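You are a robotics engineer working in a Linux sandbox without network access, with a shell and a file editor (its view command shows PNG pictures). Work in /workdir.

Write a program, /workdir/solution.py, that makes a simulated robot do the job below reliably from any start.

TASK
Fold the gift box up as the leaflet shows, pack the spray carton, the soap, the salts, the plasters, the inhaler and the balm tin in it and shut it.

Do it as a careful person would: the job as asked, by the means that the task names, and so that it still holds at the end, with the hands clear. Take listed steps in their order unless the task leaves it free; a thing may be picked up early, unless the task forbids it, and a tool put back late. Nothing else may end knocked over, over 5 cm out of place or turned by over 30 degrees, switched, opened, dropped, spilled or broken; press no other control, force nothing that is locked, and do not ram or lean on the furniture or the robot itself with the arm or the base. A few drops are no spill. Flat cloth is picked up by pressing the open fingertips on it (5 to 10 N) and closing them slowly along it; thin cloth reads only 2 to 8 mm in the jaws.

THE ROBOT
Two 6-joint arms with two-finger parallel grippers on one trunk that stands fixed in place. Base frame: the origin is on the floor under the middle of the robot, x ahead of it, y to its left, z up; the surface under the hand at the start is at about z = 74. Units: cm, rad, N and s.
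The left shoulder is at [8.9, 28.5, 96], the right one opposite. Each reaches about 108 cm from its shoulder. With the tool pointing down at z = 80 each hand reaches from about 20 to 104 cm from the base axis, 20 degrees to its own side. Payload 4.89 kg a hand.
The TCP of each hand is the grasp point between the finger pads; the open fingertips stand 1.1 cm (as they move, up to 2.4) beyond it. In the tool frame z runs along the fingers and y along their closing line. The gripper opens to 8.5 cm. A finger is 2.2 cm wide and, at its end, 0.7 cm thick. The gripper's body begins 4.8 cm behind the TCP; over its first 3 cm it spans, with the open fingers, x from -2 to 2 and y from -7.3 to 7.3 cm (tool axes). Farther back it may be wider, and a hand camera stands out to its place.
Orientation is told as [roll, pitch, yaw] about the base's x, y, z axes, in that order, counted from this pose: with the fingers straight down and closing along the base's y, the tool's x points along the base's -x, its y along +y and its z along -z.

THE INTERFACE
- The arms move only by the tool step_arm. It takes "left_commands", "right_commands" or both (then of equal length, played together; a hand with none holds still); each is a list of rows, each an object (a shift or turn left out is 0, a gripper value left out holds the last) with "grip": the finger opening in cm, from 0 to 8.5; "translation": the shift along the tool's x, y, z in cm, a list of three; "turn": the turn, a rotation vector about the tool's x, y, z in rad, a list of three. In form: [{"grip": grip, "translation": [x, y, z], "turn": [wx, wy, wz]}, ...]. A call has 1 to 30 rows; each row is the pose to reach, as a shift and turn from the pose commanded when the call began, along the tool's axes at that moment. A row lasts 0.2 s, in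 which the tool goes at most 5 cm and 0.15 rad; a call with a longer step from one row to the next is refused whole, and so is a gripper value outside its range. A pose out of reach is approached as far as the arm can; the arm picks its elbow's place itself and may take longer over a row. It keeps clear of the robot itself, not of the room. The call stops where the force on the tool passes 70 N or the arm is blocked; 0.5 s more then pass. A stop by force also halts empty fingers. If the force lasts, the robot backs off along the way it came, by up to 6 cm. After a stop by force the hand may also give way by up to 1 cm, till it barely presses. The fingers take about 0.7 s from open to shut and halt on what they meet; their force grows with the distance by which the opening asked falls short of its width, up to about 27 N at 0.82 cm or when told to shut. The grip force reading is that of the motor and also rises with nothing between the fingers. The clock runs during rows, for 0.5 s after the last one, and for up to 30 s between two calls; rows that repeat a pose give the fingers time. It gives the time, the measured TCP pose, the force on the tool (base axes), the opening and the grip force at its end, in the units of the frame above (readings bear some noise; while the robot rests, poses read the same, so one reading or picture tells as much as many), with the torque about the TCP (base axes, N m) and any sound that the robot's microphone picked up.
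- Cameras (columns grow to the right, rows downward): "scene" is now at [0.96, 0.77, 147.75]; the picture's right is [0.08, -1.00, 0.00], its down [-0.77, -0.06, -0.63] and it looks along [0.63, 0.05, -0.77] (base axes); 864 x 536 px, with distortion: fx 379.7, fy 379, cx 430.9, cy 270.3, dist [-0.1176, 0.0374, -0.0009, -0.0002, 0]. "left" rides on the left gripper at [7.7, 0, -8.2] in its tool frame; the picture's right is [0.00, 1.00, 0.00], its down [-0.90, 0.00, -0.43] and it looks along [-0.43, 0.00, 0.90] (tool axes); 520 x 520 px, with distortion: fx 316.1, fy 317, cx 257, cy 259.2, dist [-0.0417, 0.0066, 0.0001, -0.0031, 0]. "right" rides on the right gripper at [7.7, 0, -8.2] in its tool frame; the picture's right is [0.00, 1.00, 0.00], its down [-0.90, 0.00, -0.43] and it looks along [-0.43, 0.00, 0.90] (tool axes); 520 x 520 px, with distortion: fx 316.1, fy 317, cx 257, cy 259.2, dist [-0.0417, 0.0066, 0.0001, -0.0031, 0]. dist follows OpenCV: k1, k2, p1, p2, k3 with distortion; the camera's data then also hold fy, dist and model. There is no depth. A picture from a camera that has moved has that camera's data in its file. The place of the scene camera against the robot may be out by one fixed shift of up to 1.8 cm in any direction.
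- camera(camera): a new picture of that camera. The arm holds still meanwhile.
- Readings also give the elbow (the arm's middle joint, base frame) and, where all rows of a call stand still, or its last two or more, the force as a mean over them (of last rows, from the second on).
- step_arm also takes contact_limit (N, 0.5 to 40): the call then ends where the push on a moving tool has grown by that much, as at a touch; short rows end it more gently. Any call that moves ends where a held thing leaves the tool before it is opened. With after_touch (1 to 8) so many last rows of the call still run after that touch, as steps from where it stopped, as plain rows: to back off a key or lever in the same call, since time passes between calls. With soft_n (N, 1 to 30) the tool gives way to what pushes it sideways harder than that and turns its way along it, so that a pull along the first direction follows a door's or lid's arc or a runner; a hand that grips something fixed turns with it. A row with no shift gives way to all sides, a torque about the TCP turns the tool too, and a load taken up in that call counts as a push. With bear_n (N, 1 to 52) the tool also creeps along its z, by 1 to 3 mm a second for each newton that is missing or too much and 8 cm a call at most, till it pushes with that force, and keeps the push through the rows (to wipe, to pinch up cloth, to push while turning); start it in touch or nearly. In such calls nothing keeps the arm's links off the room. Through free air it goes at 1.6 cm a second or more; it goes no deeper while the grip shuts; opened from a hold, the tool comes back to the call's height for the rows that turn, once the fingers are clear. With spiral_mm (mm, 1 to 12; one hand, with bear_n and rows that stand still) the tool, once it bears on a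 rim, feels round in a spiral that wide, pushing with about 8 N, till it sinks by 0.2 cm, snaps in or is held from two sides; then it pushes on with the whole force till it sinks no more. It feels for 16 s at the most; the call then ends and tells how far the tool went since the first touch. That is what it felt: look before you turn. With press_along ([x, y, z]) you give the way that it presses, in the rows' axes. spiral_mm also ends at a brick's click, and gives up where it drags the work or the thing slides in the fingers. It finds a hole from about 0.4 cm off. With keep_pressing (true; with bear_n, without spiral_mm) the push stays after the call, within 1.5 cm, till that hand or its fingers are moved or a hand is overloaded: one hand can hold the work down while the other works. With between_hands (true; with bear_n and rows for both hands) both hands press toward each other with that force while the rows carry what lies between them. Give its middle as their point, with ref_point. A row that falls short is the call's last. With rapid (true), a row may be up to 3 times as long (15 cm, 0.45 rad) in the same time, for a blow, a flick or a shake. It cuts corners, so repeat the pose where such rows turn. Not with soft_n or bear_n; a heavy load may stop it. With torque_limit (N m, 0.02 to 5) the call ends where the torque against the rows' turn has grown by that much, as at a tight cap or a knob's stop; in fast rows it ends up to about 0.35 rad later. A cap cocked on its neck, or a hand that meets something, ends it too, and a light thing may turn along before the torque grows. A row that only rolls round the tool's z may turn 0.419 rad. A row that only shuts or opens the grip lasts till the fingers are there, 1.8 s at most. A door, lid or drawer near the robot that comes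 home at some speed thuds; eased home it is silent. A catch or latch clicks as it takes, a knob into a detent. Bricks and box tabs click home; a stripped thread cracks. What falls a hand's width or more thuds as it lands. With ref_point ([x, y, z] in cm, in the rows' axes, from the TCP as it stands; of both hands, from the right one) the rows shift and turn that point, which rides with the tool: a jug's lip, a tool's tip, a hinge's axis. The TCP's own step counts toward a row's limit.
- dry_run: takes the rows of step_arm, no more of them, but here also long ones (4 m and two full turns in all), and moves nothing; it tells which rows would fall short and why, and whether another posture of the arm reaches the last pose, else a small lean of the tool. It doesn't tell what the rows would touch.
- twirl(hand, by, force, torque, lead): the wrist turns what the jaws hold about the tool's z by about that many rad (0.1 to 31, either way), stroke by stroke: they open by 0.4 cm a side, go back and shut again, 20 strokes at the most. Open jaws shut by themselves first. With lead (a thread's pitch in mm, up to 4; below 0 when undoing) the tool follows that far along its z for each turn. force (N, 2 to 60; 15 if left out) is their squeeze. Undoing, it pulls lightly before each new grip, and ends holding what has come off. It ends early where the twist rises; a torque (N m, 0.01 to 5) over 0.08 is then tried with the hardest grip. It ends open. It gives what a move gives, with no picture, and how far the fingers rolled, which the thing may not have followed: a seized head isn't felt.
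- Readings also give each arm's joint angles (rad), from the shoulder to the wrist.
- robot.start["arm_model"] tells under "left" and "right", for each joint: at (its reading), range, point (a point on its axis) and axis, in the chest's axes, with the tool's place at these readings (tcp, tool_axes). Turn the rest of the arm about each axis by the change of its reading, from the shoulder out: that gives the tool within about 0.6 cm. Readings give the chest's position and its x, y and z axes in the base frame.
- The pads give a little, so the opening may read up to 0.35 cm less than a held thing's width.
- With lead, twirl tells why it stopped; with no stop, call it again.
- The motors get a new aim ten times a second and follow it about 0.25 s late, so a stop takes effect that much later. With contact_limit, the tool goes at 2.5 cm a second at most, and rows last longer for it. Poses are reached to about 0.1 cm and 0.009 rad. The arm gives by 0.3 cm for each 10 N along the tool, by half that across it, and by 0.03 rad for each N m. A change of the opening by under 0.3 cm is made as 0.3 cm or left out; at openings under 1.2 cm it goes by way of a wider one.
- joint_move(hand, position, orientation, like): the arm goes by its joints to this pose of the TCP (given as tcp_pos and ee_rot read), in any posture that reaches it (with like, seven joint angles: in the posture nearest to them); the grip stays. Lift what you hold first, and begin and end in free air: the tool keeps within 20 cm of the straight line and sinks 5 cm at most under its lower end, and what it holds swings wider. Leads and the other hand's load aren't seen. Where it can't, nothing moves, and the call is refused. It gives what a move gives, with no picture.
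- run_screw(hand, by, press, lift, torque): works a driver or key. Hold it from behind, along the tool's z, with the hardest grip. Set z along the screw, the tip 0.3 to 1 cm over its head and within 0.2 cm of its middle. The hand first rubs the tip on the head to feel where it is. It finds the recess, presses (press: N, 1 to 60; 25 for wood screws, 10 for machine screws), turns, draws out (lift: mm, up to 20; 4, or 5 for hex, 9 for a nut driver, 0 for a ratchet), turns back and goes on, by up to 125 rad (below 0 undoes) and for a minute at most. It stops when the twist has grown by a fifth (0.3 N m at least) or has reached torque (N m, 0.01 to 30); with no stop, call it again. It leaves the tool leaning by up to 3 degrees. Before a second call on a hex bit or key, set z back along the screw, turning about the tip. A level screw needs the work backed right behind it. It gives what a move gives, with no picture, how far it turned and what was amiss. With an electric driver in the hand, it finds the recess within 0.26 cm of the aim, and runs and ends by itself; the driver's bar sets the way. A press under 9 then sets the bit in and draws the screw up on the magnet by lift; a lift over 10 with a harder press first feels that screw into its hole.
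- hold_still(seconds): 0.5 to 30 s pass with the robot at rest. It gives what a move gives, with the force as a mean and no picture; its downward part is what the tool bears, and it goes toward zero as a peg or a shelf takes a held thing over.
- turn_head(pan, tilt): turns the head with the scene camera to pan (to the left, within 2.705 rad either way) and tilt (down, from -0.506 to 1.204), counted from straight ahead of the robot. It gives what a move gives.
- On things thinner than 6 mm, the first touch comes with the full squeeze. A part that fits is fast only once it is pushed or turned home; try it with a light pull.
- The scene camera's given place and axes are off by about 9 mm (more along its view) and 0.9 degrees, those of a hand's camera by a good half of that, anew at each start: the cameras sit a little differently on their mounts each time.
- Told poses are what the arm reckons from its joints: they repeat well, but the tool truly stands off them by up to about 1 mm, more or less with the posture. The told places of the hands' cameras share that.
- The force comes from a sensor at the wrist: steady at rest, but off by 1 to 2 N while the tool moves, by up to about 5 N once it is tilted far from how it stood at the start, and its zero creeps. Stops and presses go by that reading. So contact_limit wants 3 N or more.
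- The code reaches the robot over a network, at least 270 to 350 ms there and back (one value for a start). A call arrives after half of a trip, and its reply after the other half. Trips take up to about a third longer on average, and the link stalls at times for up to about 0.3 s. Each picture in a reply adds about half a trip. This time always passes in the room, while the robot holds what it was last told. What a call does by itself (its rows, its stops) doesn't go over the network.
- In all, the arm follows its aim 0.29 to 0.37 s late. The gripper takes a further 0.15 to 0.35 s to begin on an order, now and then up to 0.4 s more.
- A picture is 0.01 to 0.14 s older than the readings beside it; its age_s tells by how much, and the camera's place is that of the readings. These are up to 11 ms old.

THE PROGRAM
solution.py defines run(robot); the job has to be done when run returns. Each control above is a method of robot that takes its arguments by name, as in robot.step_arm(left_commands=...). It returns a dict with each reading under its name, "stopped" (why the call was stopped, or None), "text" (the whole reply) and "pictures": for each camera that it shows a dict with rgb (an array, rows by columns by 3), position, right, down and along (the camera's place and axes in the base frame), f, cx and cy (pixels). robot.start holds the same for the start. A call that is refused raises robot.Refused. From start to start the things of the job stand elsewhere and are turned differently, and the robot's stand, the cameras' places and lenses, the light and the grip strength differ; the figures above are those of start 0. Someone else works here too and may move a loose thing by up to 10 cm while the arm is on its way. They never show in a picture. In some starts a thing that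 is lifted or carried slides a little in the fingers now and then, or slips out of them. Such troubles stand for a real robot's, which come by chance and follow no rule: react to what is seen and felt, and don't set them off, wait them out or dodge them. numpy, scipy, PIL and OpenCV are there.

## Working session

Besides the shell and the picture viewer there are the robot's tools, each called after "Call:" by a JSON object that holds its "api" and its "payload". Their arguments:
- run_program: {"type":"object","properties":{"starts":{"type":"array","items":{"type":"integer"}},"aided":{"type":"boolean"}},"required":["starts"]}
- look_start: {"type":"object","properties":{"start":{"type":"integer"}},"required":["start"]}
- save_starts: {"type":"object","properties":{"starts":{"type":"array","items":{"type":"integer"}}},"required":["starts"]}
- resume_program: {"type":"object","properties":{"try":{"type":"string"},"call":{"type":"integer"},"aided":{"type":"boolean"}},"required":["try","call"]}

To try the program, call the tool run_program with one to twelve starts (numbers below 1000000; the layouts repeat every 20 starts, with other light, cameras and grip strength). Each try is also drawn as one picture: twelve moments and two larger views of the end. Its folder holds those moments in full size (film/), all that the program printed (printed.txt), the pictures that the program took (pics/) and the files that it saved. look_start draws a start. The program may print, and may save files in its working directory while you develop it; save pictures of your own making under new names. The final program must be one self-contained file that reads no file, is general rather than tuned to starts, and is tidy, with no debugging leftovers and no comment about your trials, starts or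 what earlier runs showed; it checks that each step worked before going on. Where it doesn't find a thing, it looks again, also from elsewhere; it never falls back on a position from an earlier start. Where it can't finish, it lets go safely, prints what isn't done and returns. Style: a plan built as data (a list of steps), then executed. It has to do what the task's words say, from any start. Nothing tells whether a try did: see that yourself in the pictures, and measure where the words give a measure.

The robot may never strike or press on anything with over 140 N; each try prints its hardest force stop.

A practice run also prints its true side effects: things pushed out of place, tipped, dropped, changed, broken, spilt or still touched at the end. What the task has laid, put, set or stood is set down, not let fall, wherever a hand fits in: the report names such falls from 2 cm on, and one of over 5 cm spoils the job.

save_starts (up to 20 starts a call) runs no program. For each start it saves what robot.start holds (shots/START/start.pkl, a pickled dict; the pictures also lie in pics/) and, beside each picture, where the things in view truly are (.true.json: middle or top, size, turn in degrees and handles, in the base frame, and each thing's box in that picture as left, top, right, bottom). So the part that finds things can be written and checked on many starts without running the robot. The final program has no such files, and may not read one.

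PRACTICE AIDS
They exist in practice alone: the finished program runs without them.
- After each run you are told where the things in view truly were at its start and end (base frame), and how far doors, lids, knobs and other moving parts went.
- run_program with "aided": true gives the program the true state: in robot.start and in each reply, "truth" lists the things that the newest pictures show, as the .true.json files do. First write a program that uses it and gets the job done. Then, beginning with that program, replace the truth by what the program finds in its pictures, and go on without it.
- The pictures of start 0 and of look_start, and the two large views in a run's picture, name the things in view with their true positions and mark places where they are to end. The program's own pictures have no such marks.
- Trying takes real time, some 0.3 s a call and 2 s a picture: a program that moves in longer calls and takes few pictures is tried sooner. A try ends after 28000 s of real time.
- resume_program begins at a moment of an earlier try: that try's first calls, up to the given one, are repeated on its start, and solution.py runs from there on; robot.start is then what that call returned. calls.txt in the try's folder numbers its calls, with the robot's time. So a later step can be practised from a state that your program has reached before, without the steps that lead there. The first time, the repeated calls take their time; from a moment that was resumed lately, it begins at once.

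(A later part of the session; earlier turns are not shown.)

```bash
cd /workdir/dev; cat src/f_job.py src/g_carry.py
```

```text
# ---------------------------------------------------------------- looking and getting about

HEADROOM = 2.5


class Job:
    """The arms, and all that is known about the table, the box and the things."""

    def __init__(self, robot):
        self.arms = Arms(robot)
        self.cameras = {'scene': Camera(1.5, 1.2), 'left': Camera(0.6, 0.6), 'right': Camera(0.6, 0.6)}
        self.box = self.site = self.load = None
        self.things = {}
        self.seen, self.packed = set(), set()
        self.holds = {}
        self.unsure = ()

    @property
    def lid_hand(self):
        return 'left' if self.box.lid_side > 0 else 'right'

    @property
    def front_hand(self):
        return other_hand(self.lid_hand)

    def relief(self, without=None):
        return Relief(self.site, [thing for name, thing in self.things.items() if name != without], self.box)

    def look(self, camera):
        view = View(self.arms.call('camera', camera=camera)['pictures'][camera], self.cameras[camera])
        if camera in HANDS and camera not in self.holds:
            self.arms.aim[camera] = self.arms.pose(camera)
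        if self.site:
            self.site.add(view)
        return view

    def route(self, hand, goal, opening, relief, load=()):
        """A way to the goal that keeps the hand, and the load's points (tool axes), over the relief."""
        start = self.arms.aim[hand]
        wide_turn = abs(yaw_of(goal[1]) - yaw_of(start[1])) > 150
        halfway = [((start[0] + goal[0]) / 2, upright(0))] if wide_turn else []
        way = [start] + spaced(start, halfway + [goal], 3.0)
        rises = []
        for place, axes in way:
            points = np.vstack([hand_points((place, axes), opening, 1.8), np.reshape(load, (-1, 3)) @ axes.T + place])
            rises.append(max(0.0, relief.rise(points) + HEADROOM))
        apart = np.maximum(abs(np.subtract.outer(range(len(way)), range(len(way)))) - 1, 0)
        rises = np.max(np.array(rises) - 2.5 * apart, 1)
        return [shifted(pose, UP * rise) for pose, rise in zip(way, rises)]

    def travel(self, hand, goal, opening=0.0, within=1.0):
        """Take an empty hand over everything in the way, and down to the goal."""
        self.let_up(hand)
        way = self.route(hand, goal, max(opening, self.arms.opening(hand)), self.relief())
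        self.arms.go(hand, *way, goal, goal, grip=opening)
        if np.linalg.norm(self.arms.pose(hand)[0] - goal[0]) > within:
            self.arms.settle(hand)
            raise Trouble(f'the {hand} hand does not reach its goal')

    def hover(self, hand, pose, opening=0.0):
        """Take an empty hand about to a pose, or as far above it as it needs to be clear."""
        rise = max(0.0, self.relief().rise(hand_points(pose, opening, 1.8)) + HEADROOM)
        self.travel(hand, shifted(pose, UP * rise), opening, within=10)

    def rise(self, hand, height=12.0):
        self.arms.shift(hand, UP * max(0.0, self.box.table + height - self.arms.tip(hand)[2]))

    def let_up(self, hand):
        if self.holds.pop(hand, None) is not None:
            self.rise(hand)
            self.arms.settle(hand)

    def park(self, hand):
        """Out of the other hand's way."""
        side = 1 if hand == 'left' else -1
        goal = pose_at(vec(self.box.x - 6, self.box.y + side * 34, self.box.table + 22), upright(0))
        if np.linalg.norm(self.arms.aim[hand][0] - goal[0]) > 8:
            self.hover(hand, goal)

    def follow_box(self, view):
        """Update the box from a view; tells whether the view bears it out."""
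        box = locate_box(self.box, view, self.unsure)
        self.box = box or self.box
        return box is not None

    def refind_box(self):
        """Search the head's picture for a box that has been moved."""
        view = self.look('scene')
        guesses = [replace(self.box, yaw=self.box.yaw + yaw) for yaw in range(-40, 41, 4)]
        box, edges = track_box(search_box(guesses, view, 14), view, (2.0, 1.2, 0.8, 0.5))
        if edges.agrees() and edges.score() > Edges(self.box, view, 0.5).score() + 10:
            self.box = box

    def inspect(self, hand, tip, x=(-1, 0, 0)):
        """Look at the box with the fingertips at tip, or else from close by, and update it."""
        for offset in ((0, 0, 0), (2, 2, 4), (3, -3, 8)):
            self.hover(hand, self.box.tool(np.add(tip, offset), x=x))
            view = self.look(hand)
            if self.follow_box(view):
                return view
            self.refind_box()
        raise Trouble('the box is not where or as it should be')

    def expect(self, angles):
        """These creases are about to be folded; until they are measured, they may stand anyhow."""
        self.box, self.unsure = self.box.folded(angles), tuple(angles)

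    def measure(self, hand, tip, x=(-1, 0, 0)):
        """Look how far the creases are folded."""
        self.inspect(hand, tip, x)
        self.unsure = ()
        return self.box.angles

    def is_holding(self, hand, tip):
        return hand in self.holds and np.linalg.norm(self.holds[hand] - self.box.point(tip)) < 1.5

    def hold(self, hand, tip, force, x=(-1, 0, 0)):
        """Press the box to the table with the fingertips at tip, leaning away from the other hand."""
        if self.is_holding(hand, tip):
            return
        self.park(other_hand(hand))
        self.inspect(hand, (2, min(tip[1], 9), 16))
        lean = -1 if hand == self.lid_hand else 1
        goal = self.box.tool(tip, (0, lean * sin(30), -cos(30)), x)
        self.travel(hand, shifted(goal, UP * 0.9))
        self.holds[hand] = self.box.point(tip)
        if self.arms.press(hand, force) < force / 2 or abs(self.arms.pose(hand)[0][2] - goal[0][2]) > 0.9:
            raise Trouble('the holding hand does not bear on the box')

    def note_things(self, view, least=0.8):
        """Update the loose things that a hand's view shows well; gives their names."""
        seen = set()
        for name in KINDS.keys() - self.packed:
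            for thing in spot_thing(view, name, self.box.table, sizes=resting_sizes(name))[:1]:
                if thing.score > least:
                    self.things[name] = thing
                    self.site.explain(thing)
                    seen.add(name)
        self.seen |= seen
        return seen


def other_hand(hand):
    return HANDS[1 - HANDS.index(hand)]


def find_blank(job):
    """The blank's rough place from the head's camera, which turns to look for it if need be."""
    guesses = [Box(60, 0, yaw, side, NOMINAL_TABLE, {}) for yaw in range(-60, 61, 4) for side in (1, -1)]
    for pan in (None, 0.0, 0.35, -0.35):
        if pan is not None:
            job.arms.call('turn_head', pan=pan, tilt=0.9)
        view = job.look('scene')
        box, edges = track_box(search_box(guesses, view, 28), view, (2.5, 1.5, 0.8, 0.4), cameras=[view.camera])
        if edges.found > 80 and edges.support() > 0.8:
            return box, edges
    raise Trouble('the blank is not to be seen')


def view_blank(job):
    """Both hands look at the flat blank from several sides; gives the edges matched in each view."""
    arms, matches = job.arms, []
    spots = {job.front_hand: -7, job.lid_hand: 21}
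    for u, height, yaw in ((0, 29, 0), (1, 13, 70), (-3, 13, -60), (3, 20, 0)):
        goals = {hand: pose_at(job.box.point((u, v, height)), upright(job.box.yaw + yaw)) for hand, v in spots.items()}
        arms.play({hand: [goal] * 3 for hand, goal in goals.items()}, grip=0)
        for hand in HANDS:
            view = job.look(hand)
            box, edges = track_box(search_box([job.box], view, 6), view, (1.8, 1.0, 0.5, 0.25), cameras=[view.camera])
            matches.append(edges)
            if edges.found > 40 and edges.support() > 0.8:
                job.box = box
    return matches


def survey(job):
    """Find the blank, learn from it how the cameras really sit, and map the table round it."""
    arms, job.site = job.arms, None
    job.box, overview = find_blank(job)
    matches = view_blank(job)
    views = [edges.view for edges in matches]
    hand = job.front_hand
    arms.go(hand, job.box.tool((0, -3, 3.5)))
    if not arms.go(hand, job.box.tool((0, -3, -3)), step=0.25, touch=4):
        raise Trouble('the fingers do not find the table')
    job.box = replace(job.box, table=arms.tip(hand)[2] - CARD)
    job.rise(hand, 20)
    cameras = [job.cameras[hand] for hand in HANDS]
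    for reach in (0.3, 0.2, 0.2):
        job.box = fit_box(job.box, matches, {}, cameras=cameras)
        matches = [Edges(job.box, view, reach) for view in views]
    if min(edges.support() for edges in matches) < 0.55:
        raise Trouble('the views of the blank do not agree')
    head, placed = job.cameras['scene'], job.box.placements()
    head.mount = robust_fit(lambda mount: overview.errors(placed, mount), head.mount, np.zeros(6), head.slack, 12)
    if Edges(job.box, overview.view, 0.4).support() < 0.75 or max(abs(head.mount / head.slack)) > 4:
        raise Trouble('the blank has moved meanwhile')
    job.site = Site(job.box, overview.view)
    for view in views + [overview.view]:
        job.site.add(view)
    for view in (overview.view, job.look('scene')):
        for name in KINDS:
            for thing in spot_thing(view, name, job.box.table)[:1]:
                if thing.score > max(0.6, job.things[name].score if name in job.things else 0):
                    job.things[name] = thing
    for view in views:
        job.note_things(view)


# ---------------------------------------------------------------- picking and placing

ACROSS, BY_ENDS = 0, 90


@dataclass
class Grasp:
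    """How a hand takes a thing: ACROSS its width or BY_ENDS."""
    way: int
    width: float
    opening: float
    pose: tuple
    margin: float


@dataclass
class Load:
    """A thing in a hand, with its middle at depth along the fingers."""
    hand: str
    thing: Thing
    grasp: Grasp
    depth: float

    def corners(self, painted=False):
        """In the tool's axes."""
        shape = solid(self.thing.name, self.thing.size, painted) @ turn(UP, self.grasp.way).T
        return shape * (1, 1, -1) + (0, 0, self.depth)

    def underside(self, margin):
        x, y, z = self.corners().max(0)
        return Grid((-x - margin, -y - margin), (x + margin, y + margin), 0.3, z).points.reshape(-1, 3)

    def pose(self, point, yaw):
        """The tool's pose that brings the thing's underside to a point."""
        return point + UP * self.corners()[:, 2].max(), upright(yaw)

    def offset(self, view, place, axes):
        """How far both ends of the thing seem shifted along the fingers' width, in the hand's own view."""
        eye, corners = (view.pose()[0] - place) @ axes, self.corners(painted=True)
        ends = eye[0] + (corners[:, 0] - eye[0]) * (self.depth - eye[2]) / (corners[:, 2] - eye[2])
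        half = 0.3 * self.grasp.width
        strip = Grid((ends.min() - 3, -half), (ends.max() + 3, half), 0.05, self.depth).points
        colour = view.sample(KINDS[self.thing.name].colour(view), view.project(strip @ axes.T + place))
        seen = strip[colour.mean(1) > 0.3, 0, 0]
        return np.median([0, seen[0] - ends.min(), seen[-1] - ends.max()]) if len(seen) else 0.0


def places_to_look(job, name):
    """Where a thing was last seen, then what looks like it from the head, then the table round the box."""
    if name in job.things:
        yield job.things[name].middle()
    for hand in HANDS:
        job.park(hand)
    for thing in spot_thing(job.look('scene'), name, job.box.table, sizes=resting_sizes(name))[:3]:
        if thing.score > 0.4:
            yield thing.middle()
    for side in (1, -1):
        for x, y in ((-4, 10), (-12, 32), (6, 32), (22, 32)):
            yield vec(job.box.x + x, job.box.y + side * y, job.box.table)


def find_thing(job, name):
    """See a thing from close by; gives the hand that looked at it."""
    for place in places_to_look(job, name):
        hand = 'left' if place[1] > job.box.y else 'right'
        job.park(other_hand(hand))
        for yaw, back, height in ((0, 2, 17), (35 if hand == 'right' else -35, -3, 15)):
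            tip = vec(place[0] + back * cos(yaw), place[1] + back * sin(yaw), job.box.table + height)
            job.hover(hand, pose_at(tip, upright(yaw), 6.0), 6.0)
            if name in job.note_things(job.look(hand)):
                return hand
    job.things.pop(name, None)
    raise Trouble(f'the {name} is not to be seen')


def find_things(job):
    for name in KINDS:
        if name not in job.seen:
            find_thing(job, name)


def best_grasp(job, thing, ways):
    """The roomiest grasp of those that close in one of the given ways."""
    relief, options = job.relief(without=thing.name), []
    length, width, height = thing.size
    tip = vec(thing.x, thing.y, thing.floor + max(0.6, height - (1.1 if height < 3 else 0.95)))
    for way in ways:
        span = width if way == ACROSS else length
        yaws = range(-90, 91, 15) if length == width else wrap(thing.yaw + way, 180) + vec(-180, 0, 180)
        for yaw in [yaw for yaw in yaws if abs(yaw) <= 125 and span < 7.5]:
            pose = pose_at(tip, upright(yaw), span)
            for opening in (min(span + 2.0, 8.5), span + 1.0):
                margin = relief.margin(pose, opening)
                merit = min(margin, 0.8) + 0.2 * (opening - span) - 0.001 * abs(yaw) - 0.01 * span
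                options.append((merit, Grasp(way, span, opening, pose, margin)))
    return max(options, key=lambda option: option[0])[1]


def is_held(job, load):
    return abs(job.arms.opening(load.hand) - load.grasp.width + 0.1) < 0.45


def check_load(job, load):
    if not is_held(job, load):
        raise Slipped(f'the {load.thing.name} is not in the fingers')


def pick_up(job, hand, name, ways):
    """Take a thing that has just been found, looking once more from right above it."""
    arms = job.arms
    for _ in range(4):
        thing = job.things[name]
        grasp = best_grasp(job, thing, ways)
        job.hover(hand, shifted(grasp.pose, UP * 7), grasp.opening)
        matches = spot_thing(job.look(hand), name, thing.floor, (thing.middle(), 12), [thing.size])
        if not matches or matches[0].score < 0.6:
            raise Trouble(f'the {name} is no longer where it was seen')
        job.things[name] = matches[0]
        job.site.explain(matches[0])
        if matches[0].distance(thing) < 1.2:
            break
    thing = job.things[name]
    grasp = best_grasp(job, thing, ways)
    if grasp.margin < 0:
        raise Trouble(f'there is no room for the fingers round the {name}')
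    job.travel(hand, shifted(grasp.pose, UP * 3), grasp.opening)
    if arms.go(hand, grasp.pose, step=0.5, touch=6):
        raise Trouble(f'the fingers meet something above the {name}')
    arms.grip(hand, grasp.width - 0.95)
    load = Load(hand, thing, grasp, grasp.pose[0][2] - thing.middle()[2])
    if not is_held(job, load) or abs(load.offset(job.look(hand), *arms.pose(hand))) > 0.55:
        arms.grip(hand, grasp.opening)
        raise Trouble(f'the fingers have not closed on the middle of the {name}')
    job.load, arms.carrying = load, True
    arms.shift(hand, UP * 3, step=1.0)
    check_load(job, load)
    return load


def carry(job, load, point, yaw):
    """Bring the load over a point, low but clear of everything."""
    arms, hand, name = job.arms, load.hand, load.thing.name
    way = job.route(hand, load.pose(point, yaw), load.grasp.width, job.relief(without=name), load.underside(1.8))
    try:
        arms.go(hand, *way, way[-1], way[-1], step=3.0)
    finally:
        place = arms.tip(hand)
        job.things[name] = replace(load.thing, x=place[0], y=place[1])
    check_load(job, load)


def set_down(job, load, point, yaw, spare, within):
    """Lower the load until it stands and let go, unless it meets something more than within over the point."""
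    arms, hand, pose = job.arms, load.hand, load.pose(point, yaw)
    start = arms.aim[hand]
    arms.go(hand, (vec(*pose[0][:2], start[0][2]), pose[1]), step=1.0)
    touched = arms.go(hand, shifted(pose, -UP * 0.9), step=0.4, touch=4)
    check_load(job, load)
    if touched and arms.pose(hand)[0][2] > pose[0][2] + within:
        arms.go(hand, start, step=1.5)
        raise Trouble(f'the {load.thing.name} meets something on its way down')
    job.load, arms.carrying = None, False
    arms.grip(hand, min(load.grasp.width + spare, 8.5))
    job.things[load.thing.name] = replace(load.thing, x=point[0], y=point[1], yaw=yaw + load.grasp.way, floor=point[2])
    arms.shift(hand, UP * 2.5, UP * 10, step=1.5)


def free_spot(job, thing):
    """A place on the table near a thing, with room for the fingers and well away from the box."""
    site, grid = job.site, job.site.grid
    table = grid.joined(site.wood | (grid.distance_to(site.visited) < 1.4), site.middle) & (site.behind_edge > 0)
    room = grid.distance_to(~table | (job.relief(without=thing.name).heights > site.table + 0.1))
    room = np.minimum(room, grid.distance_to(grid.paint(replace(job.box, angles={}).faces())) - 5)
    merit = np.minimum(room, thing.size[0] / 2 + 5) - 0.05 * np.linalg.norm(grid.points - thing.middle(), axis=2)
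    merit[(grid.points[..., 0] > 88) | (abs(grid.points[..., 1]) > 60)] = -np.inf
    return grid.points[np.unravel_index(merit.argmax(), merit.shape)]


def lay_aside(job, load):
    """Set the load down on a free part of the table."""
    spot = free_spot(job, load.thing)
    carry(job, load, spot + UP * 3, 0)
    set_down(job, load, spot, 0, spare=2.0, within=3.0)
    job.site.explain(job.things[load.thing.name])


def move_aside(job, name, neighbours_too=True):
    """Move a thing to where there is room, after the neighbour that leaves none for the fingers."""
    hand = find_thing(job, name)
    thing = job.things[name]
    if neighbours_too and best_grasp(job, thing, (ACROSS, BY_ENDS)).margin < 0.25:
        near = [other for other in job.things.values() if 0 < other.distance(thing) < 10]
        if near:
            move_aside(job, min(near, key=thing.distance).name, False)
            hand = find_thing(job, name)
    lay_aside(job, pick_up(job, hand, name, (ACROSS, BY_ENDS)))


def clear_away(job, points):
    """Move aside the things that reach to the points; tells whether there were any."""
    names = [name for name, thing in job.things.items() if name not in job.packed and thing.blocks(points)]
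    for name in names:
        move_aside(job, name)
    return bool(names)


def pack(job, name, spot, lengthwise, way):
    """Put a thing at its spot in the box; lengthwise is the way of its length from the box's u."""
    hand = find_thing(job, name)
    if best_grasp(job, job.things[name], (way,)).margin < 0.25:
        move_aside(job, name)
        hand = find_thing(job, name)
    load = pick_up(job, hand, name, (way,))
    twist = job.box.lid_side * ((lengthwise + way) % 180)
    for _ in range(3):
        carry(job, load, job.box.point((*spot, 7.0)), job.box.yaw + twist)
        view = job.look(hand)
        if job.follow_box(view):
            break
        job.refind_box()
    else:
        raise Trouble('the box is not where it should be')
    if abs(load.offset(view, *job.arms.pose(hand))) > 1.0:
        raise Trouble(f'the {name} has slid in the fingers')
    set_down(job, load, job.box.point((*spot, CARD)), job.box.yaw + twist, spare=0.7, within=1.1)
    if not job.things[name].is_in(job.look(hand)):
        raise Trouble(f'the {name} does not lie in its place')
    job.packed.add(name)
```

```bash
cd /workdir/dev; cat src/h_fold.py src/k_plan.py
```

```text
# ---------------------------------------------------------------- folding

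FINGER = 1.1
ON_BASE_FRONT, ON_BASE_BACK, ON_LID, ON_RIM = (0, -3.5, 0.4), (0, 3.5, 0.4), (0, 16.5, 0.4), (0, -7.1, 5.15)
TO_FRONT = (0, -1, 0)


@dataclass(frozen=True)
class Edge:
    """A free edge of the blank, and the point of the crease about which it is bent up."""
    name: str
    hinge: tuple
    depth: float
    preload: float

    @property
    def outward(self):
        return PANELS[self.name].outward

    @property
    def x(self):
        return self.outward if self.outward[1] else vec(-1, 0, 0)

    def tip(self, reach, z):
        """Where the fingertips are when their side is reach out from the crease."""
        return vec(*self.hinge, z) + self.outward * (reach + FINGER)

    def pose(self, box, reach, z):
        return box.tool(self.tip(reach, z), x=self.x)

    def room(self, box, margin):
        """The points that the hand needs free to lift this edge."""
        return hand_points(self.pose(box, self.depth + 0.6, 0.05), 0, margin)


EDGES = {edge.name: edge for edge in (
    Edge('near side', (-9.65, 0), 4.78, 14), Edge('far side', (9.65, 0), 4.78, 14),
    Edge('near wing', (-9.2, 19), 3.94, 18), Edge('far wing', (9.2, 19), 3.94, 18),
    Edge('inner wall', (0, -12.3), 4.85, 15), Edge('flap', (0, 25.25), 3.95, 17))}


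def roomy_place(job):
    """The nearest place for the blank at which the leaflet and bottles leave the fingers room at its edges."""
    fixtures, options = Relief(job.site), []
    shifts = [vec(-back, side, 0) for back in np.arange(0, 6.1, 0.5) for side in np.arange(-3, 3.1, 1.5)]
    for margin in (1.0, 0.6, 0.2):
        points = np.vstack([edge.room(job.box, margin) for edge in EDGES.values()])
        options = [shift for shift in shifts if fixtures.rise(points + shift) < 0]
        if options:
            return min(options, key=np.linalg.norm)
    raise Trouble('there is no room round the blank')


def make_room(job):
    """Move things away from the blank's edges, and slide the blank clear of what has to stay."""
    arms, shift = job.arms, roomy_place(job)
    slide = np.linalg.norm(shift) > 0
    shift = shift + unit(shift) * 0.3 if slide else shift
    needed = [edge.room(job.box, 1.2) + shift for edge in EDGES.values()]
    needed += [job.box.surface() + shift * share for share in (0.5, 1, 1 + 1 / np.linalg.norm(shift))] if slide else []
    clear_away(job, np.vstack(needed))
    if slide:
        spots = {job.front_hand: -7, job.lid_hand: 21}
        job.park(job.lid_hand)
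        for hand, v in spots.items():
            job.inspect(hand, (2, v, 14))
        down = {hand: job.box.tool((0, v, CARD - 0.3)) for hand, v in spots.items()}
        arms.play({hand: [shifted(pose, UP * 1.5)] for hand, pose in down.items()})
        arms.play({hand: [pose, pose, shifted(pose, shift), shifted(pose, shift)] for hand, pose in down.items()}, 0.4)
        arms.play({hand: [shifted(pose, shift + UP * 12)] for hand, pose in down.items()})
        job.box = replace(job.box, x=job.box.x + shift[0], y=job.box.y + shift[1])
        for hand, v in spots.items():
            job.inspect(hand, (2, v, 14))
        if np.linalg.norm(roomy_place(job)) > 0.6:
            raise Trouble('the blank has not slid far enough')


def get_ready(job, hand, holding, tip, x=(-1, 0, 0), edge=None):
    """One hand holds the box down; the other, which is to work, looks at it from above tip."""
    for _ in range(3):
        job.hold(other_hand(hand), holding, 42)
        view = job.inspect(hand, (tip[0], tip[1], 12), x)
        if edge:
            job.note_things(view)
            clear_away(job, edge.room(job.box, 0.5))
        if job.is_holding(other_hand(hand), holding) and job.arms.tip(hand)[2] > job.box.table + 11:
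            return
    raise Trouble('the box does not stay in place')


def lift_edge(job, hand, edge, top):
    """Start a crease: the finger pushes the edge toward it, hard enough to grip, and rises on an arc."""
    arms, box, depth = job.arms, job.box, edge.depth
    outward = box.way(*edge.outward)
    arms.go(hand, edge.pose(box, depth + 0.55, 9), edge.pose(box, depth + 0.55, 3.6))
    if arms.go(hand, edge.pose(box, depth + 0.55, 0.55), step=0.5, touch=8):
        raise Trouble(f'something is in the way beside the {edge.name}')
    unloaded = arms.force(hand)
    reach, angle, rise = depth - edge.preload * 0.045, 0, 25 / depth
    arms.go(hand, *[edge.pose(box, r, -0.2) for r in (depth + 0.55, depth + 0.55, reach, reach)], step=0.15)
    while rise > 2 and angle < 70:
        arms.go(hand, *[edge.pose(box, reach * cos(a) + 0.15 * sin(a), reach * sin(a) - 0.05)
                        for a in np.linspace(angle, angle + rise, 5)[1:]])
        angle += rise
        push = (arms.force(hand) - unloaded) @ (outward * cos(angle) + UP * sin(angle))
        if push < 2:
            break
        reach -= np.clip((edge.preload - push) * 0.04, -0.3, 0.3)
        lifted = math.degrees(math.asin(np.clip(box.local(arms.tip(hand))[2] / depth, 0, 1)))
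        rise = min(top - lifted, 13)
    arms.shift(hand, outward * 1.5, outward * (depth + 0.6 - reach * cos(angle)))
    if push < 2:
        raise Trouble(f'the finger has slipped off the {edge.name}')


def bend(job, name, holding, overbend, dwell, least):
    """Bend a flat panel well past its place, so that it springs back to least degrees or more."""
    arms, hand, edge = job.arms, job.lid_hand, EDGES[name]
    depth, lever = edge.depth, edge.depth * 0.75
    get_ready(job, hand, holding, edge.tip(depth, 0), edge.x, edge)
    box = job.box
    job.expect({name: overbend * 0.56})
    if box.angles.get(name, 0) < 14:
        lift_edge(job, hand, edge, 44)
    else:
        arms.go(hand, edge.pose(box, depth + 0.6, 9))

    def on_face(a):
        return edge.pose(box, lever * cos(a) + 0.15 * sin(a), 0.15 + lever * sin(a) - 0.15 * cos(a))

    on_edge = [edge.pose(box, depth * cos(a) + 0.15 * sin(a) - 0.2, max(0.25, depth * sin(a) - depth + lever))
               for a in range(15, 91, 10)]
    arms.go(hand, edge.pose(box, depth + 0.6, 0.25))
    arms.go(hand, *on_edge, *map(on_face, np.linspace(95, overbend, 6)), step=1.2)
    arms.wait(dwell)
    arms.go(hand, *map(on_face, np.linspace(overbend, overbend * 0.5 - 3, 6)[1:]))
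    job.rise(hand)
    job.box = job.box.folded({ear: -9 for ear, panel in PANELS.items() if panel.parent == name})
    if job.measure(hand, edge.tip(0, 12), edge.x)[name] < least:
        raise Trouble(f'the {name} has sprung back too far')


def swing_ear(job, name):
    """Swing an ear of a standing side inward, well past its place."""
    arms = job.arms
    su, sv = (1 if 'far' in name else -1), (1 if 'back' in name else -1)
    hand, holding = (job.lid_hand, ON_BASE_FRONT) if sv > 0 else (job.front_hand, ON_BASE_BACK)

    def tip(a):
        along, behind = vec(-su * sin(a), sv * cos(a), 0), vec(su * cos(a), sv * sin(a), 0)
        return vec(su * 9.8, sv * 6.84, 1.6) + along * 3.9 + behind * (0.15 + FINGER * abs(cos(a)) + 1.2 * abs(sin(a)))

    get_ready(job, hand, holding, tip(-35))
    box = job.box
    job.expect({name: 87})
    arms.go(hand, box.tool(tip(-35) + UP * 7), box.tool(tip(-35)))
    arms.go(hand, *[box.tool(tip(a)) for a in np.linspace(-35, 151, 18)[1:]])
    arms.wait(12)
    arms.go(hand, *[box.tool(tip(a)) for a in (136, 121, 106, 85, 75)], box.tool(tip(75) + UP * 10))
    if job.measure(hand, (su * 7.5 + 4, sv * 11, 12))[name] < 65:
        raise Trouble(f'the {name} has sprung back too far')


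def square_side(job, name):
    """Push a side upright again, so that its ear fits behind the front wall."""
    arms, hand, su = job.arms, job.front_hand, (1 if 'far' in name else -1)
    get_ready(job, hand, ON_BASE_BACK, (su * 13, -4))
    way = [job.box.tool((su * u, -4, z)) for u, z in ((13, 8.5), (13, 3.6), (10.7, 3.6), (10.7, 3.6), (12.5, 3.6))]
    job.expect({name: 86})
    arms.go(hand, *way, step=1.5)
    job.rise(hand)
    if job.measure(hand, (su * 11, -4, 12))[name] < 80:
        raise Trouble(f'the {name} leans outward')


def raise_front(job):
    """Start the inner wall's creases, then raise the front wall with it."""
    arms, hand, edge = job.arms, job.front_hand, EDGES['inner wall']
    get_ready(job, hand, ON_BASE_BACK, edge.tip(edge.depth, 0), edge.x, edge)
    box = job.box

    def at(out, z):
        return box.tool((0, -7.15 - out - FINGER, z), x=TO_FRONT)

    def on_edge(a):
        radius = np.interp(a, (7, 25), (9.7, 9.4))
        return at(radius * cos(a), radius * sin(a) - 0.95)

    job.expect({'front wall': 51})
    if box.angles.get('front wall', 0) < 10:
        lift_edge(job, hand, edge, 48)
    arms.go(hand, at(10.6, 3), at(10.6, 0.2))
    for first, last in ((7, 30), (30, 50), (50, 75), (75, 103)):
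        arms.go(hand, *map(on_edge, np.linspace(first, last, 6)))
    arms.wait(8)
    arms.go(hand, *map(on_edge, (90, 80, 70, 60, 50)), at(8, 8), at(9, 13))
    job.box = job.box.folded({'wall top': 5, 'inner wall': 13})
    if job.measure(hand, (2, -9, 15))['front wall'] < 35:
        raise Trouble('the front wall has not stayed up')


def roll_inner_wall(job):
    """With one finger outside the front wall and one inside, roll the inner wall over and squeeze it home."""
    arms, hand = job.arms, job.front_hand
    get_ready(job, hand, ON_BASE_BACK, (2, -9))
    box = job.box

    def at(inward, z, opening):
        """The inner finger's pad is inward of the front wall's crease."""
        return box.tool((0, -7.15 + inward - opening / 2, z), opening=opening)

    def on_inner_wall(a):
        along, behind = vec(sin(a), cos(a)), vec(-cos(a), sin(a))
        finger = np.array([(-0.35, 0), (0.35, 0), (0.95, 0.55)])
        contact = vec(-0.35, 4.98) + 4.1 * along + 0.15 * behind
        return at(*(contact - behind * min(finger @ behind)), 4.5)

    arms.go(hand, at(-9, 12, 4.5), at(-9, 7, 4.5), grip=4.5)
    arms.go(hand, *[at(-10 * cos(a) - 0.15 * sin(a) - 1.3, 10 * sin(a) - 1.2, 4.5) for a in range(54, 91, 9)])
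    arms.go(hand, *map(on_inner_wall, np.linspace(0, 100, 13)[1:]))
    arms.go(hand, at(3.4, 4.3, 4.5))
    arms.grip(hand, 3.0)
    arms.go(hand, at(2.8, 4.3, 3), at(2.8, 1.7, 3), step=0.4)
    arms.clicks = 0
    for z in (1.7, 1.2, 0.7):
        arms.go(hand, at(2.3, z, 3), step=0.2)
        arms.grip(hand, 1.9)
        arms.grip(hand, 0)
        for _ in range(4):
            arms.wait(1.5)
            if arms.opening(hand) > 1.35:
                arms.shift(hand, UP * 0.2)
        locked = arms.opening(hand) <= 1.35
        arms.grip(hand, 3.0)
        if locked:
            break
    job.rise(hand)
    job.box = box.folded({'front wall': 90, 'wall top': 82, 'inner wall': 97, 'near side': 89, 'far side': 89})
    if not locked:
        raise Trouble('the inner wall does not close against the front wall')


def click_tabs(job):
    """Press the wall's top until the two tabs are heard to click into the base."""
    arms, hand = job.arms, job.front_hand
    get_ready(job, hand, ON_BASE_BACK, (2, -9))
    for u in (0, 5, -5):
        arms.go(hand, job.box.tool((u, -6.8, 8)), job.box.tool((u, -6.8, 5.8)))
        arms.go(hand, job.box.tool((u, -6.8, 4.6)), step=0.3)
        arms.wait(1)
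        job.rise(hand)
        if arms.clicks >= 2:
            return
    raise Trouble('the tabs have not clicked')


def raise_lid(job):
    """Take the lid by its flap and stand it up, which folds the back wall."""
    arms, hand = job.arms, job.lid_hand
    job.hold(job.front_hand, ON_RIM, 15, TO_FRONT)
    job.inspect(hand, (2, 27, 13))
    box, first = job.box, job.box.angles.get('back wall', 0)

    def at(a, opening, back=0.0):
        slope = min(a + 57, 120)
        along = vec(0, cos(slope), sin(slope))
        crease = vec(-1.5, 7.15 + 18.1 * cos(a), 0.15 + 18.1 * sin(a))
        return box.tool(crease + along * (1.6 + back), -along, opening=opening)

    job.expect({'back wall': 38})
    if first < 28:
        arms.go(hand, at(first, 2.5, 9), at(first, 2.5), grip=2.5)
        arms.grip(hand, 0)
        arms.go(hand, *[at(a, 0.3) for a in np.linspace(first, 88, 19)[1:]])
        arms.wait(5)
        arms.go(hand, *[at(a, 0.3) for a in np.linspace(88, 38, 9)[1:]])
        arms.grip(hand, 3)
        arms.go(hand, at(38, 3, 7))
    job.let_up(job.front_hand)
    job.park(hand)
    if job.measure(job.front_hand, (2, 2, 24))['back wall'] < 28:
        raise Trouble('the back wall has not stayed up')


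# ---------------------------------------------------------------- shutting

def on_lid(box, wall, lid):
    """The pose in which the lid hand's fingertips bear on the lid's outside, for these two creases' angles."""
    z, x = vec(0, -sin(30), -cos(30)), vec(0, cos(30), -sin(30))
    slope, lever = wall + lid, np.interp(lid, (0, 60), (12, 10))
    along, behind = vec(0, cos(slope), sin(slope)), vec(0, sin(slope), -cos(slope))
    crease = vec(0, 7.15 + 4.8 * cos(wall), 0.15 + 4.8 * sin(wall)) + 0.15 * behind
    if slope < 60:
        return box.tool(crease + 13.3 * along + (13.3 - lever) * z + vec(0, -0.15, 0) + FINGER * x, z, x)
    return box.tool(crease + lever * along + FINGER * (x if slope < 150 else behind * abs(x @ behind)), z, x)


def at_front(box, v, z, lean=30):
    """The pose that puts the corner of the front hand's fingertips at v and z, the hand leaning outward."""
    return box.tool(vec(0, v, z) - FINGER * vec(0, cos(lean), sin(lean)), (0, sin(lean), -cos(lean)), TO_FRONT)


def shut(job):
    """One hand lowers the lid; the other keeps the box from sliding and tucks the flap in."""
    arms, front, back = job.arms, job.front_hand, job.lid_hand
    job.hold(front, ON_RIM, 15, TO_FRONT)
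    box, first = job.box, min(job.box.angles['back wall'] - 4, 50)
    job.travel(back, shifted(on_lid(box, first, 0), box.way(0, 3, 0)))
    job.expect({'back wall': 74, 'lid': 58})
    arms.go(back, *[on_lid(box, wall, 0) for wall in np.linspace(first, 92, 18)])
    arms.go(back, *[on_lid(box, 90, lid) for lid in np.linspace(0, 52, 11)[1:]])
    job.holds.clear()
    arms.go(front, at_front(box, -6.4, 6.2), at_front(box, -8.6, 6.0), step=1.5)
    arms.settle(front)
    arms.go(front, at_front(box, -8.2, 3.0), at_front(box, -7.3, 3.0), step=1.5)
    arms.go(back, *[on_lid(box, 90, lid) for lid in (56, 60, 64, 67)])
    arms.go(front, at_front(box, -9.5, 3.0), at_front(box, -10, 7.8, 5), at_front(box, -8.7, 7.8, 5))
    arms.go(front, *[at_front(box, -5.15 + 3.95 * cos(a), 9.71 + 3.95 * sin(a), np.interp(a, (215, 260), (5, 12)))
                     for a in np.linspace(210, 260, 10)])
    lids = np.linspace(67, 80, 7)[1:]
    arms.play({back: [on_lid(box, 90, lid) for lid in lids],
               front: [at_front(box, np.interp(lid, (67, 80), (-5.85, -6.1)), 5.75, 12) for lid in lids]})
    if arms.force(back)[2] > 15:
        raise Trouble('the lid does not go down')
    arms.go(front, at_front(box, -8, 6.2, 12), at_front(box, -9, 6), at_front(box, -8.2, 3.0), at_front(box, -7.4, 3.0))
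    for lid in (86, 91, 95):
        arms.go(back, on_lid(box, 90, lid))
        if arms.force(back)[2] > 20:
            break
    arms.wait(2)
    job.rise(back, 14)
    arms.shift(front, box.way(0, -2, 0))
    job.rise(front)
    job.expect({'back wall': 88, 'lid': 94, 'flap': 86})
    job.park(back)
    angles = job.measure(front, (2, -10, 16))
    if angles['back wall'] + angles['lid'] < 177:
        raise Trouble('the lid has sprung open')
    job.park(front)


# ---------------------------------------------------------------- the plan

@dataclass(frozen=True)
class Step:
    title: str
    action: object
    arguments: tuple = ()
    tries: int = 5


PLAN = [
    Step('find the blank', survey),
    Step('find the things', find_things),
    Step('make room round the blank', make_room),
    Step('fold the near side up', bend, ('near side', ON_BASE_FRONT, 153, 15, 75)),
    Step('fold the far side up', bend, ('far side', ON_BASE_FRONT, 153, 15, 75)),
    Step('fold the far back ear in', swing_ear, ('far back ear',)),
    Step('fold the near back ear in', swing_ear, ('near back ear',)),
    Step('fold the near front ear in', swing_ear, ('near front ear',)),
    Step('fold the far front ear in', swing_ear, ('far front ear',)),
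    Step('square the far side', square_side, ('far side',)),
    Step('square the near side', square_side, ('near side',)),
    Step('raise the front wall', raise_front),
    Step('roll the inner wall over', roll_inner_wall),
    Step('click the tabs home', click_tabs),
    Step('fold the far wing in', bend, ('far wing', ON_LID, 174, 0.5, 88)),
    Step('fold the near wing in', bend, ('near wing', ON_LID, 174, 0.5, 88)),
    Step('fold the flap in', bend, ('flap', ON_LID, 103, 0.5, 42)),
    Step('raise the back wall and the lid', raise_lid),
    Step('pack the soap', pack, ('soap', (-1.1, -0.3), 0, ACROSS)),
    Step('pack the balm tin', pack, ('balm tin', (-6.25, -0.4), 0, ACROSS)),
    Step('pack the inhaler', pack, ('inhaler', (-2.3, -4.1), 0, BY_ENDS)),
    Step('pack the plasters', pack, ('plasters', (5.15, -1.4), 0, ACROSS)),
    Step('pack the salts', pack, ('salts', (4.6, 3.2), 90, ACROSS)),
    Step('pack the spray carton', pack, ('spray carton', (-1.9, 3.8), 0, ACROSS)),
    Step('shut the lid', shut),
]


def recover(job):
    """Set down what is carried, and lift both hands clear."""
    try:
        if job.load:
            check_load(job, job.load)
            lay_aside(job, job.load)
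    except Trouble as trouble:
        print(trouble)
    job.load, job.arms.carrying = None, False
    for hand in HANDS if job.box else ():
        try:
            job.holds.pop(hand, None)
            job.rise(hand)
            job.arms.settle(hand)
        except Trouble as trouble:
            print(trouble)


def attempt(job, step):
    for _ in range(step.tries):
        try:
            step.action(job, *step.arguments)
            return True
        except Trouble as trouble:
            print(f'{step.title}: {trouble}')
            recover(job)
    return False


def run(robot):
    job = Job(robot)
    for index, step in enumerate(PLAN):
        if not attempt(job, step):
            print('Not done:', '; '.join(step.title for step in PLAN[index:]))
            return
```

```bash
cd /workdir/dev; cat src/z_dev.py; cat sm lg lk; cat off.py; ls /workdir/runs | tail -15; df -h /workdir | tail -1; nproc
```

```text
# ---- dev hooks
import pickle, base64, zlib, time, builtins
RESUME = None
STOP_AFTER = None
#@CONFIG
np.set_printoptions(suppress=True, precision=2, linewidth=200)
def log(*a):
    with open('log.txt', 'a') as f: builtins.print(*a, file=f)
def print(*a):
    log('!!', *a); builtins.print(*a)
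D = type('D', (), dict(listed=False, letting=False, calls=0, truth={}, job=None, pic=None))
_call = Arms.call
def call(self, control, **arguments):
    reply = _call(self, control, **arguments)
    D.calls += 1
    if control == 'camera':
        D.truth = {t['name']: t for t in reply.get('truth', [])}; D.pic = D.calls
        with open('looks.pkl', 'ab') as f:
            pickle.dump(dict(call=D.calls, camera=arguments['camera'], truth=D.truth, state=dump(D.job, False), pose={h: self.pose(h) for h in HANDS}, w={h: self.opening(h) for h in HANDS}), f)
    if reply.get('stopped') and 'contact_limit' not in arguments: log('   stop', D.calls, reply['stopped'][:90])
    for l in reply['text'].splitlines():
        if l.startswith('heard'): log('  ', D.calls, l)
    return reply
Arms.call = call
_play = Arms.play
def play(self, ways, *a, **k):
    r = _play(self, ways, *a, **k)
    for h in ways:
        (p, A), (q, B) = self.pose(h), self.aim[h]; d = np.linalg.norm(p - q); w = np.degrees(np.linalg.norm(Rotation.from_matrix(A.T @ B).as_rotvec()))
        if (d > 1.2 or w > 4) and not D.letting or 'out of reach' in self.reading['text']: log('   off', D.calls, h, '%.1f cm %.1f deg' % (d, w), self.force(h), (p - q), [l[:300] for l in self.reading['text'].splitlines() if not re.match('t:|left_|right_|chest|head', l)], vec(*self.reading[h + '_joint angles']))
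    return r
Arms.play = play
_let_up = Job.let_up
def let_up(self, hand):
    D.letting = True
    try: _let_up(self, hand)
    finally: D.letting = False
Job.let_up = let_up
_recover = recover
def recover(job):
    D.letting = True
    try: _recover(job)
    finally: D.letting = False
_seat = Load.offset
def offset(self, view, place, axes):
    r = _seat(self, view, place, axes); t = D.truth.get(self.thing.name)
    log('   seat', D.pic, self.thing.name[:5], '%.2f' % r, *(((vec(*t['centre']) - place) @ axes - (0, 0, self.depth), 'tilt', t.get('tilt')) if t else ())); return r
Load.offset = offset
_is_in = Thing.is_in
def is_in(self, view):
    r = _is_in(self, view); t = D.truth.get(self.name); px = view.project(self.top())[None]
    log('   placed', D.pic, self.name[:5], r, '%.2f %.2f' % tuple(view.sample(m, px).mean() for m in (KINDS[self.name].colour(view), view.card)), *(((vec(*t['centre']) - self.middle()) @ D.job.box.axes(), 'tilt', t.get('tilt')) if t else ())); return r
Thing.is_in = is_in
_lift = lift_edge
def lift_edge(job, hand, edge, top):
    go, F = job.arms.go, []
    def spy(*a, **k):
        r = go(*a, **k); f = job.arms.force(hand) @ job.box.axes(); F.append('%.0f/%.0f@%.1f' % (f @ edge.outward, f[2], job.arms.tip(hand)[2] - 74)); return r
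    job.arms.go = spy
    try: _lift(job, hand, edge, top)
    finally:
        del job.arms.go; log('   lift', *F[2:-1])
def true_box(job):
    T = D.truth
    if 'gift box' not in T: return None
    c = T['gift box']['centre']; y = []; angles = {}
    for n, t in T.items():
        if n[9:] in ('front wall', 'wall top', 'inner wall', 'back wall', 'lid', 'lid flap'): y.append(math.degrees(math.atan(t['axis'][1] / t['axis'][0])))
        if n[9:] in ('left side', 'right side'): y.append(math.degrees(math.atan(-t['axis'][0] / t['axis'][1])))
        if 'now' in t:
            far = 'left' if job.box.lid_side < 0 else 'right'
            m = n[9:].replace('lid flap', 'flap').replace('lid wing', 'wing').replace(far, 'far').replace(other_hand(far), 'near')
            angles[m] = t['now']
    return Box(c[0], c[1], np.mean(y) if y else wrap(T['gift box']['yaw'], 180), job.box.lid_side, 74.0, angles)
def short(n): return ''.join(w[0] for w in n.split()) if ' ' in n else n
def box_error(job):
    t = true_box(job)
    if t is None: return 'no truth'
    e = t.local(vec(job.box.x, job.box.y, 74))
    off = ' '.join('%s %.0f/%.0f' % (short(n), job.box.angles.get(n, 0), a) for n, a in t.angles.items() if abs(a - job.box.angles.get(n, 0)) > 3.5)
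    return 'err %.2f %.2f %.1f %s' % (e[0], e[1], job.box.yaw - t.yaw, off)
_follow = Job.follow_box
def follow(self, view):
    ok = _follow(self, view); e = Edges(self.box, view, 0.2)
    log('   pic', D.pic, 'ok' if ok else 'LOST', e.found, e.missing, box_error(self), *['| %s=%.0f' % (short(n), self.box.angles[n]) for n in self.unsure])
    t = true_box(self)
    if t and len(self.packed) == 6 and not D.listed:
        D.listed = True
        log('   in box', *['%s %s %.0f t%s' % (n[:4], t.local(vec(*D.truth[n]['centre'])), wrap(D.truth[n].get('yaw', 0) - t.yaw, 90), D.truth[n].get('tilt')) for n in KINDS if n in D.truth])
    return ok
Job.follow_box = follow
def dump(job, full=True):
    s = dict(box=job.box and vars(job.box).copy(), cameras={k: (c.mount.copy(), c.wood.copy()) for k, c in job.cameras.items()},
             things={k: vars(t).copy() for k, t in job.things.items()}, packed=set(job.packed), seen=set(job.seen), holds=dict(job.holds), unsure=job.unsure, calls=D.calls, clicks=job.arms.clicks)
    if full and job.site:
        s['site'] = {k: (v.astype(np.float16) if k == 'behind_edge' else v) for k, v in vars(job.site).items() if k != 'grid'}
        s['aim'] = dict(job.arms.aim)
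    return s
def restore(job, s):
    job.box = Box(**s['box']); job.things = {k: Thing(**t) for k, t in s['things'].items()}; job.packed = s['packed']; job.holds = s['holds']; job.seen = s.get('seen', set()); job.unsure = s.get('unsure', ())
    for k, (m, w) in s['cameras'].items(): job.cameras[k].mount, job.cameras[k].wood = m, w
    if 'site' in s:
        job.site = Site.__new__(Site); vars(job.site).update(s['site']); job.site.grid = Grid((15, -90), (115, 90), 0.35, job.site.table)
        job.site.behind_edge = job.site.behind_edge.astype(float); job.arms.aim = s['aim']
    D.calls = s['calls']; job.arms.clicks = s['clicks']
_init = Job.__init__
def init(self, robot):
    _init(self, robot); D.job = self
    if RESUME: restore(self, pickle.loads(zlib.decompress(base64.b64decode(RESUME[1]))))
Job.__init__ = init
_attempt = attempt
def attempt(job, step):
    k = PLAN.index(step)
    if RESUME and k < RESUME[0] or STOP_AFTER is not None and k > STOP_AFTER: return True
    with open('state%02d.z' % k, 'wb') as f: f.write(zlib.compress(pickle.dumps(dump(job))))
    log('%d %s: call %d t %.0f' % (k, step.title, D.calls, job.arms.reading['t']))
    ok = _attempt(job, step)
    if k == 0 and ok:
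        log('   table %.2f' % job.box.table, box_error(job), *[c.mount for c in job.cameras.values()], sorted(set(KINDS) - set(job.things)))
    with open('state%02d.z' % (k + 1), 'wb') as f: f.write(zlib.compress(pickle.dumps(dump(job))))
    return ok
#!/usr/bin/env python3
# sm n : short summary of the last n runs (problems only)
import sys,glob,re
for d in sorted(glob.glob('/workdir/runs/*'),key=lambda d:(d.split('/')[-1].split('_')[0],int(d.split('start')[-1])))[-int(sys.argv[1]):]:
    print('==',d.split('/')[-1]); step=''; ang=[]; 
    try: L=open(d+'/log.txt').read().replace('np.float64','').splitlines()
    except Exception: continue
    prev=''
    for l in L:
        m=re.match(r'(\d+) .*call (\d+)',l)
        if m: step='%s@%s'%m.groups(); continue
        m=re.match(r'\s+pic \d+ (\w+) (\d+) (\d+) err (\S+) (\S+) (\S+)(.*)',l)
        if m:
            if '|' in l: ang+=[x.strip().split('=')[1] for x in l.split('|')[1:]]
            big=[x for x in re.findall(r'(\w+) (-?\d+)/(-?\d+)',m[7]) if abs(int(x[1])-int(x[2]))>(13 if x[0] in('flap','wt','iw') else 7)]
            if m[1]!='ok' or max(abs(float(m[4])),abs(float(m[5])))>0.38 or abs(float(m[6]))>1.2 or big: print(' ',step,l.strip()[:150])
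        elif 'lift' in l and '!!' not in l: prev=l
        elif l.startswith(('   seat','   placed')):
            x=[float(v) for v in re.findall(r'-?\d+\.\d*',l)]
            if l.startswith('   placed'): bad='False' in l or x[0]<0.3 or x[1]>0.15 or max(map(abs,x[2:]),default=0)>0.42
            else: bad=max(map(abs,x))>0.38
            if bad or len(sys.argv)>2: print(' ',step,l.strip())
        elif 'held thing' in l and step.startswith('12') or 'click, click' in l and step.startswith(('12','13')): pass
        elif 'table ' in l and '!!' not in l: print(' ',l.strip()[:33])
        elif 'in box' in l:
            if len(sys.argv)>2: print(' ',l.strip())
        else:
            print(' ',step,l.strip()[:170], prev.strip() if 'sprung' in l or 'slipped off' in l else '')
    print('  angles',*ang,'| last',step)
    p=open(d+'/printed.txt').read()
    if 'Traceback' in p: print(p[-700:])
#!/bin/bash
cd /workdir/runs; d=$(ls -d * | tail -${1:-1}); for x in $d; do echo "== $x"; cat $x/log.txt | sed "s/np.float64//g" | cut -c1-${2:-260}; tail -5 $x/printed.txt | cut -c1-200; done
#!/usr/bin/env python3
import sys; sys.path.insert(0,'/workdir/dev')
from off import *
# lk run calls|a:b [cols] [scale]
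L=looks(sys.argv[1])
if ':' in sys.argv[2]: a,b=map(int,sys.argv[2].split(':')); L=[l for l in L if a<=l['call']<=b]
else: L=[l for l in L if str(l['call']) in sys.argv[2].split(',')]
ims=[]
for l in L:
    im=(255*(l['pic']['rgb']/255.)**0.8).astype(np.uint8)
    if im.shape[1]>520: im=np.ascontiguousarray(im[8:528,172:692])
    cv2.putText(im,'%d %s'%(l['call'],l['camera']),(4,16),0,0.6,(255,255,255),2); ims.append(im)
sheet(ims,int(sys.argv[3]) if len(sys.argv)>3 else 3,'/tmp/a.png',float(sys.argv[4]) if len(sys.argv)>4 else 1); print([l['call'] for l in L])
import sys,pickle,json,time,glob,zlib
for f in sorted(glob.glob('/workdir/dev/src/[a-j]_*.py')): exec(compile(open(f).read(),f,'exec'))
_z=open('/workdir/dev/src/z_dev.py').read(); exec(_z[_z.index('def true_box'):_z.index('_follow =')]); exec(_z[_z.index('def restore'):_z.index('_init =')])
from vis import load,sheet
np.set_printoptions(suppress=True,precision=2,linewidth=200)
D=type('D',(),dict(truth={},calls=0))
def rdir(r): return sorted(glob.glob('/workdir/runs/%s*'%r),key=len)[0]
def looks(r):
    out=[]
    with open(rdir(r)+'/looks.pkl','rb') as f:
        while True:
            try: out.append(pickle.load(f))
            except EOFError: break
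    fs=sorted(glob.glob(rdir(r)+'/pics/*.png'),key=lambda f:int(f.split('/')[-1].split('_')[0]))[-len(out):]
    for l,f in zip(out,fs): assert l['camera'] in f; l['pic']=load(f)
    return out
def fake(state):
    j=Job.__new__(Job); j.cameras={'scene': Camera(1.5, 1.2), 'left': Camera(0.6, 0.6), 'right': Camera(0.6, 0.6)}; j.arms=type('A',(),{})(); j.site=None
    restore(j,state); return j
def state(r,k): return fake(pickle.loads(zlib.decompress(open(rdir(r)+'/state%02d.z'%k,'rb').read())))
def overlay(pic,view,box=None,edges=None,things=(),text='',s=1):
    im=cv2.resize((255*(pic['rgb']/255.)**0.8).astype(np.uint8),None,fx=s,fy=s,interpolation=cv2.INTER_CUBIC)
    P=lambda p:np.round(((p+0.5)*s-0.5)*16).astype(np.int32)
    if box:
        for f in box.faces():
            q=view.project(np.vstack([np.linspace(a,b,8) for a,b in zip(f,np.roll(f,-1,0))]))
            for a,b in zip(q,q[1:]):
                if min(a.min(),b.min())>-900: cv2.line(im,P(a),P(b),(255,0,255),1,cv2.LINE_AA,4)
    if edges:
        for p in edges.target: cv2.circle(im,P(p),24,(255,255,0),-1,cv2.LINE_AA,4)
        for p in edges.missed if hasattr(edges,'missed') else (): cv2.circle(im,P(p),24,(255,0,0),-1,cv2.LINE_AA,4)
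    for t in things:
        c=t if isinstance(t,np.ndarray) else t.painted()
        cv2.polylines(im,[P(cv2.convexHull(view.project(c).astype(np.float32))[:,0])],True,(0,255,255),1,cv2.LINE_AA,4)
    cv2.putText(im,text,(4,14),0,0.45,(255,255,255),1); return im
040_start7
041_start7
042_start0
042_start1
042_start2
042_start3
042_start4
042_start5
043_start3
044_start1
044_start2
044_start3
044_start5
044_start6
044_start8
/dev/vda        252G  2.6G   79G   4% /
2
```

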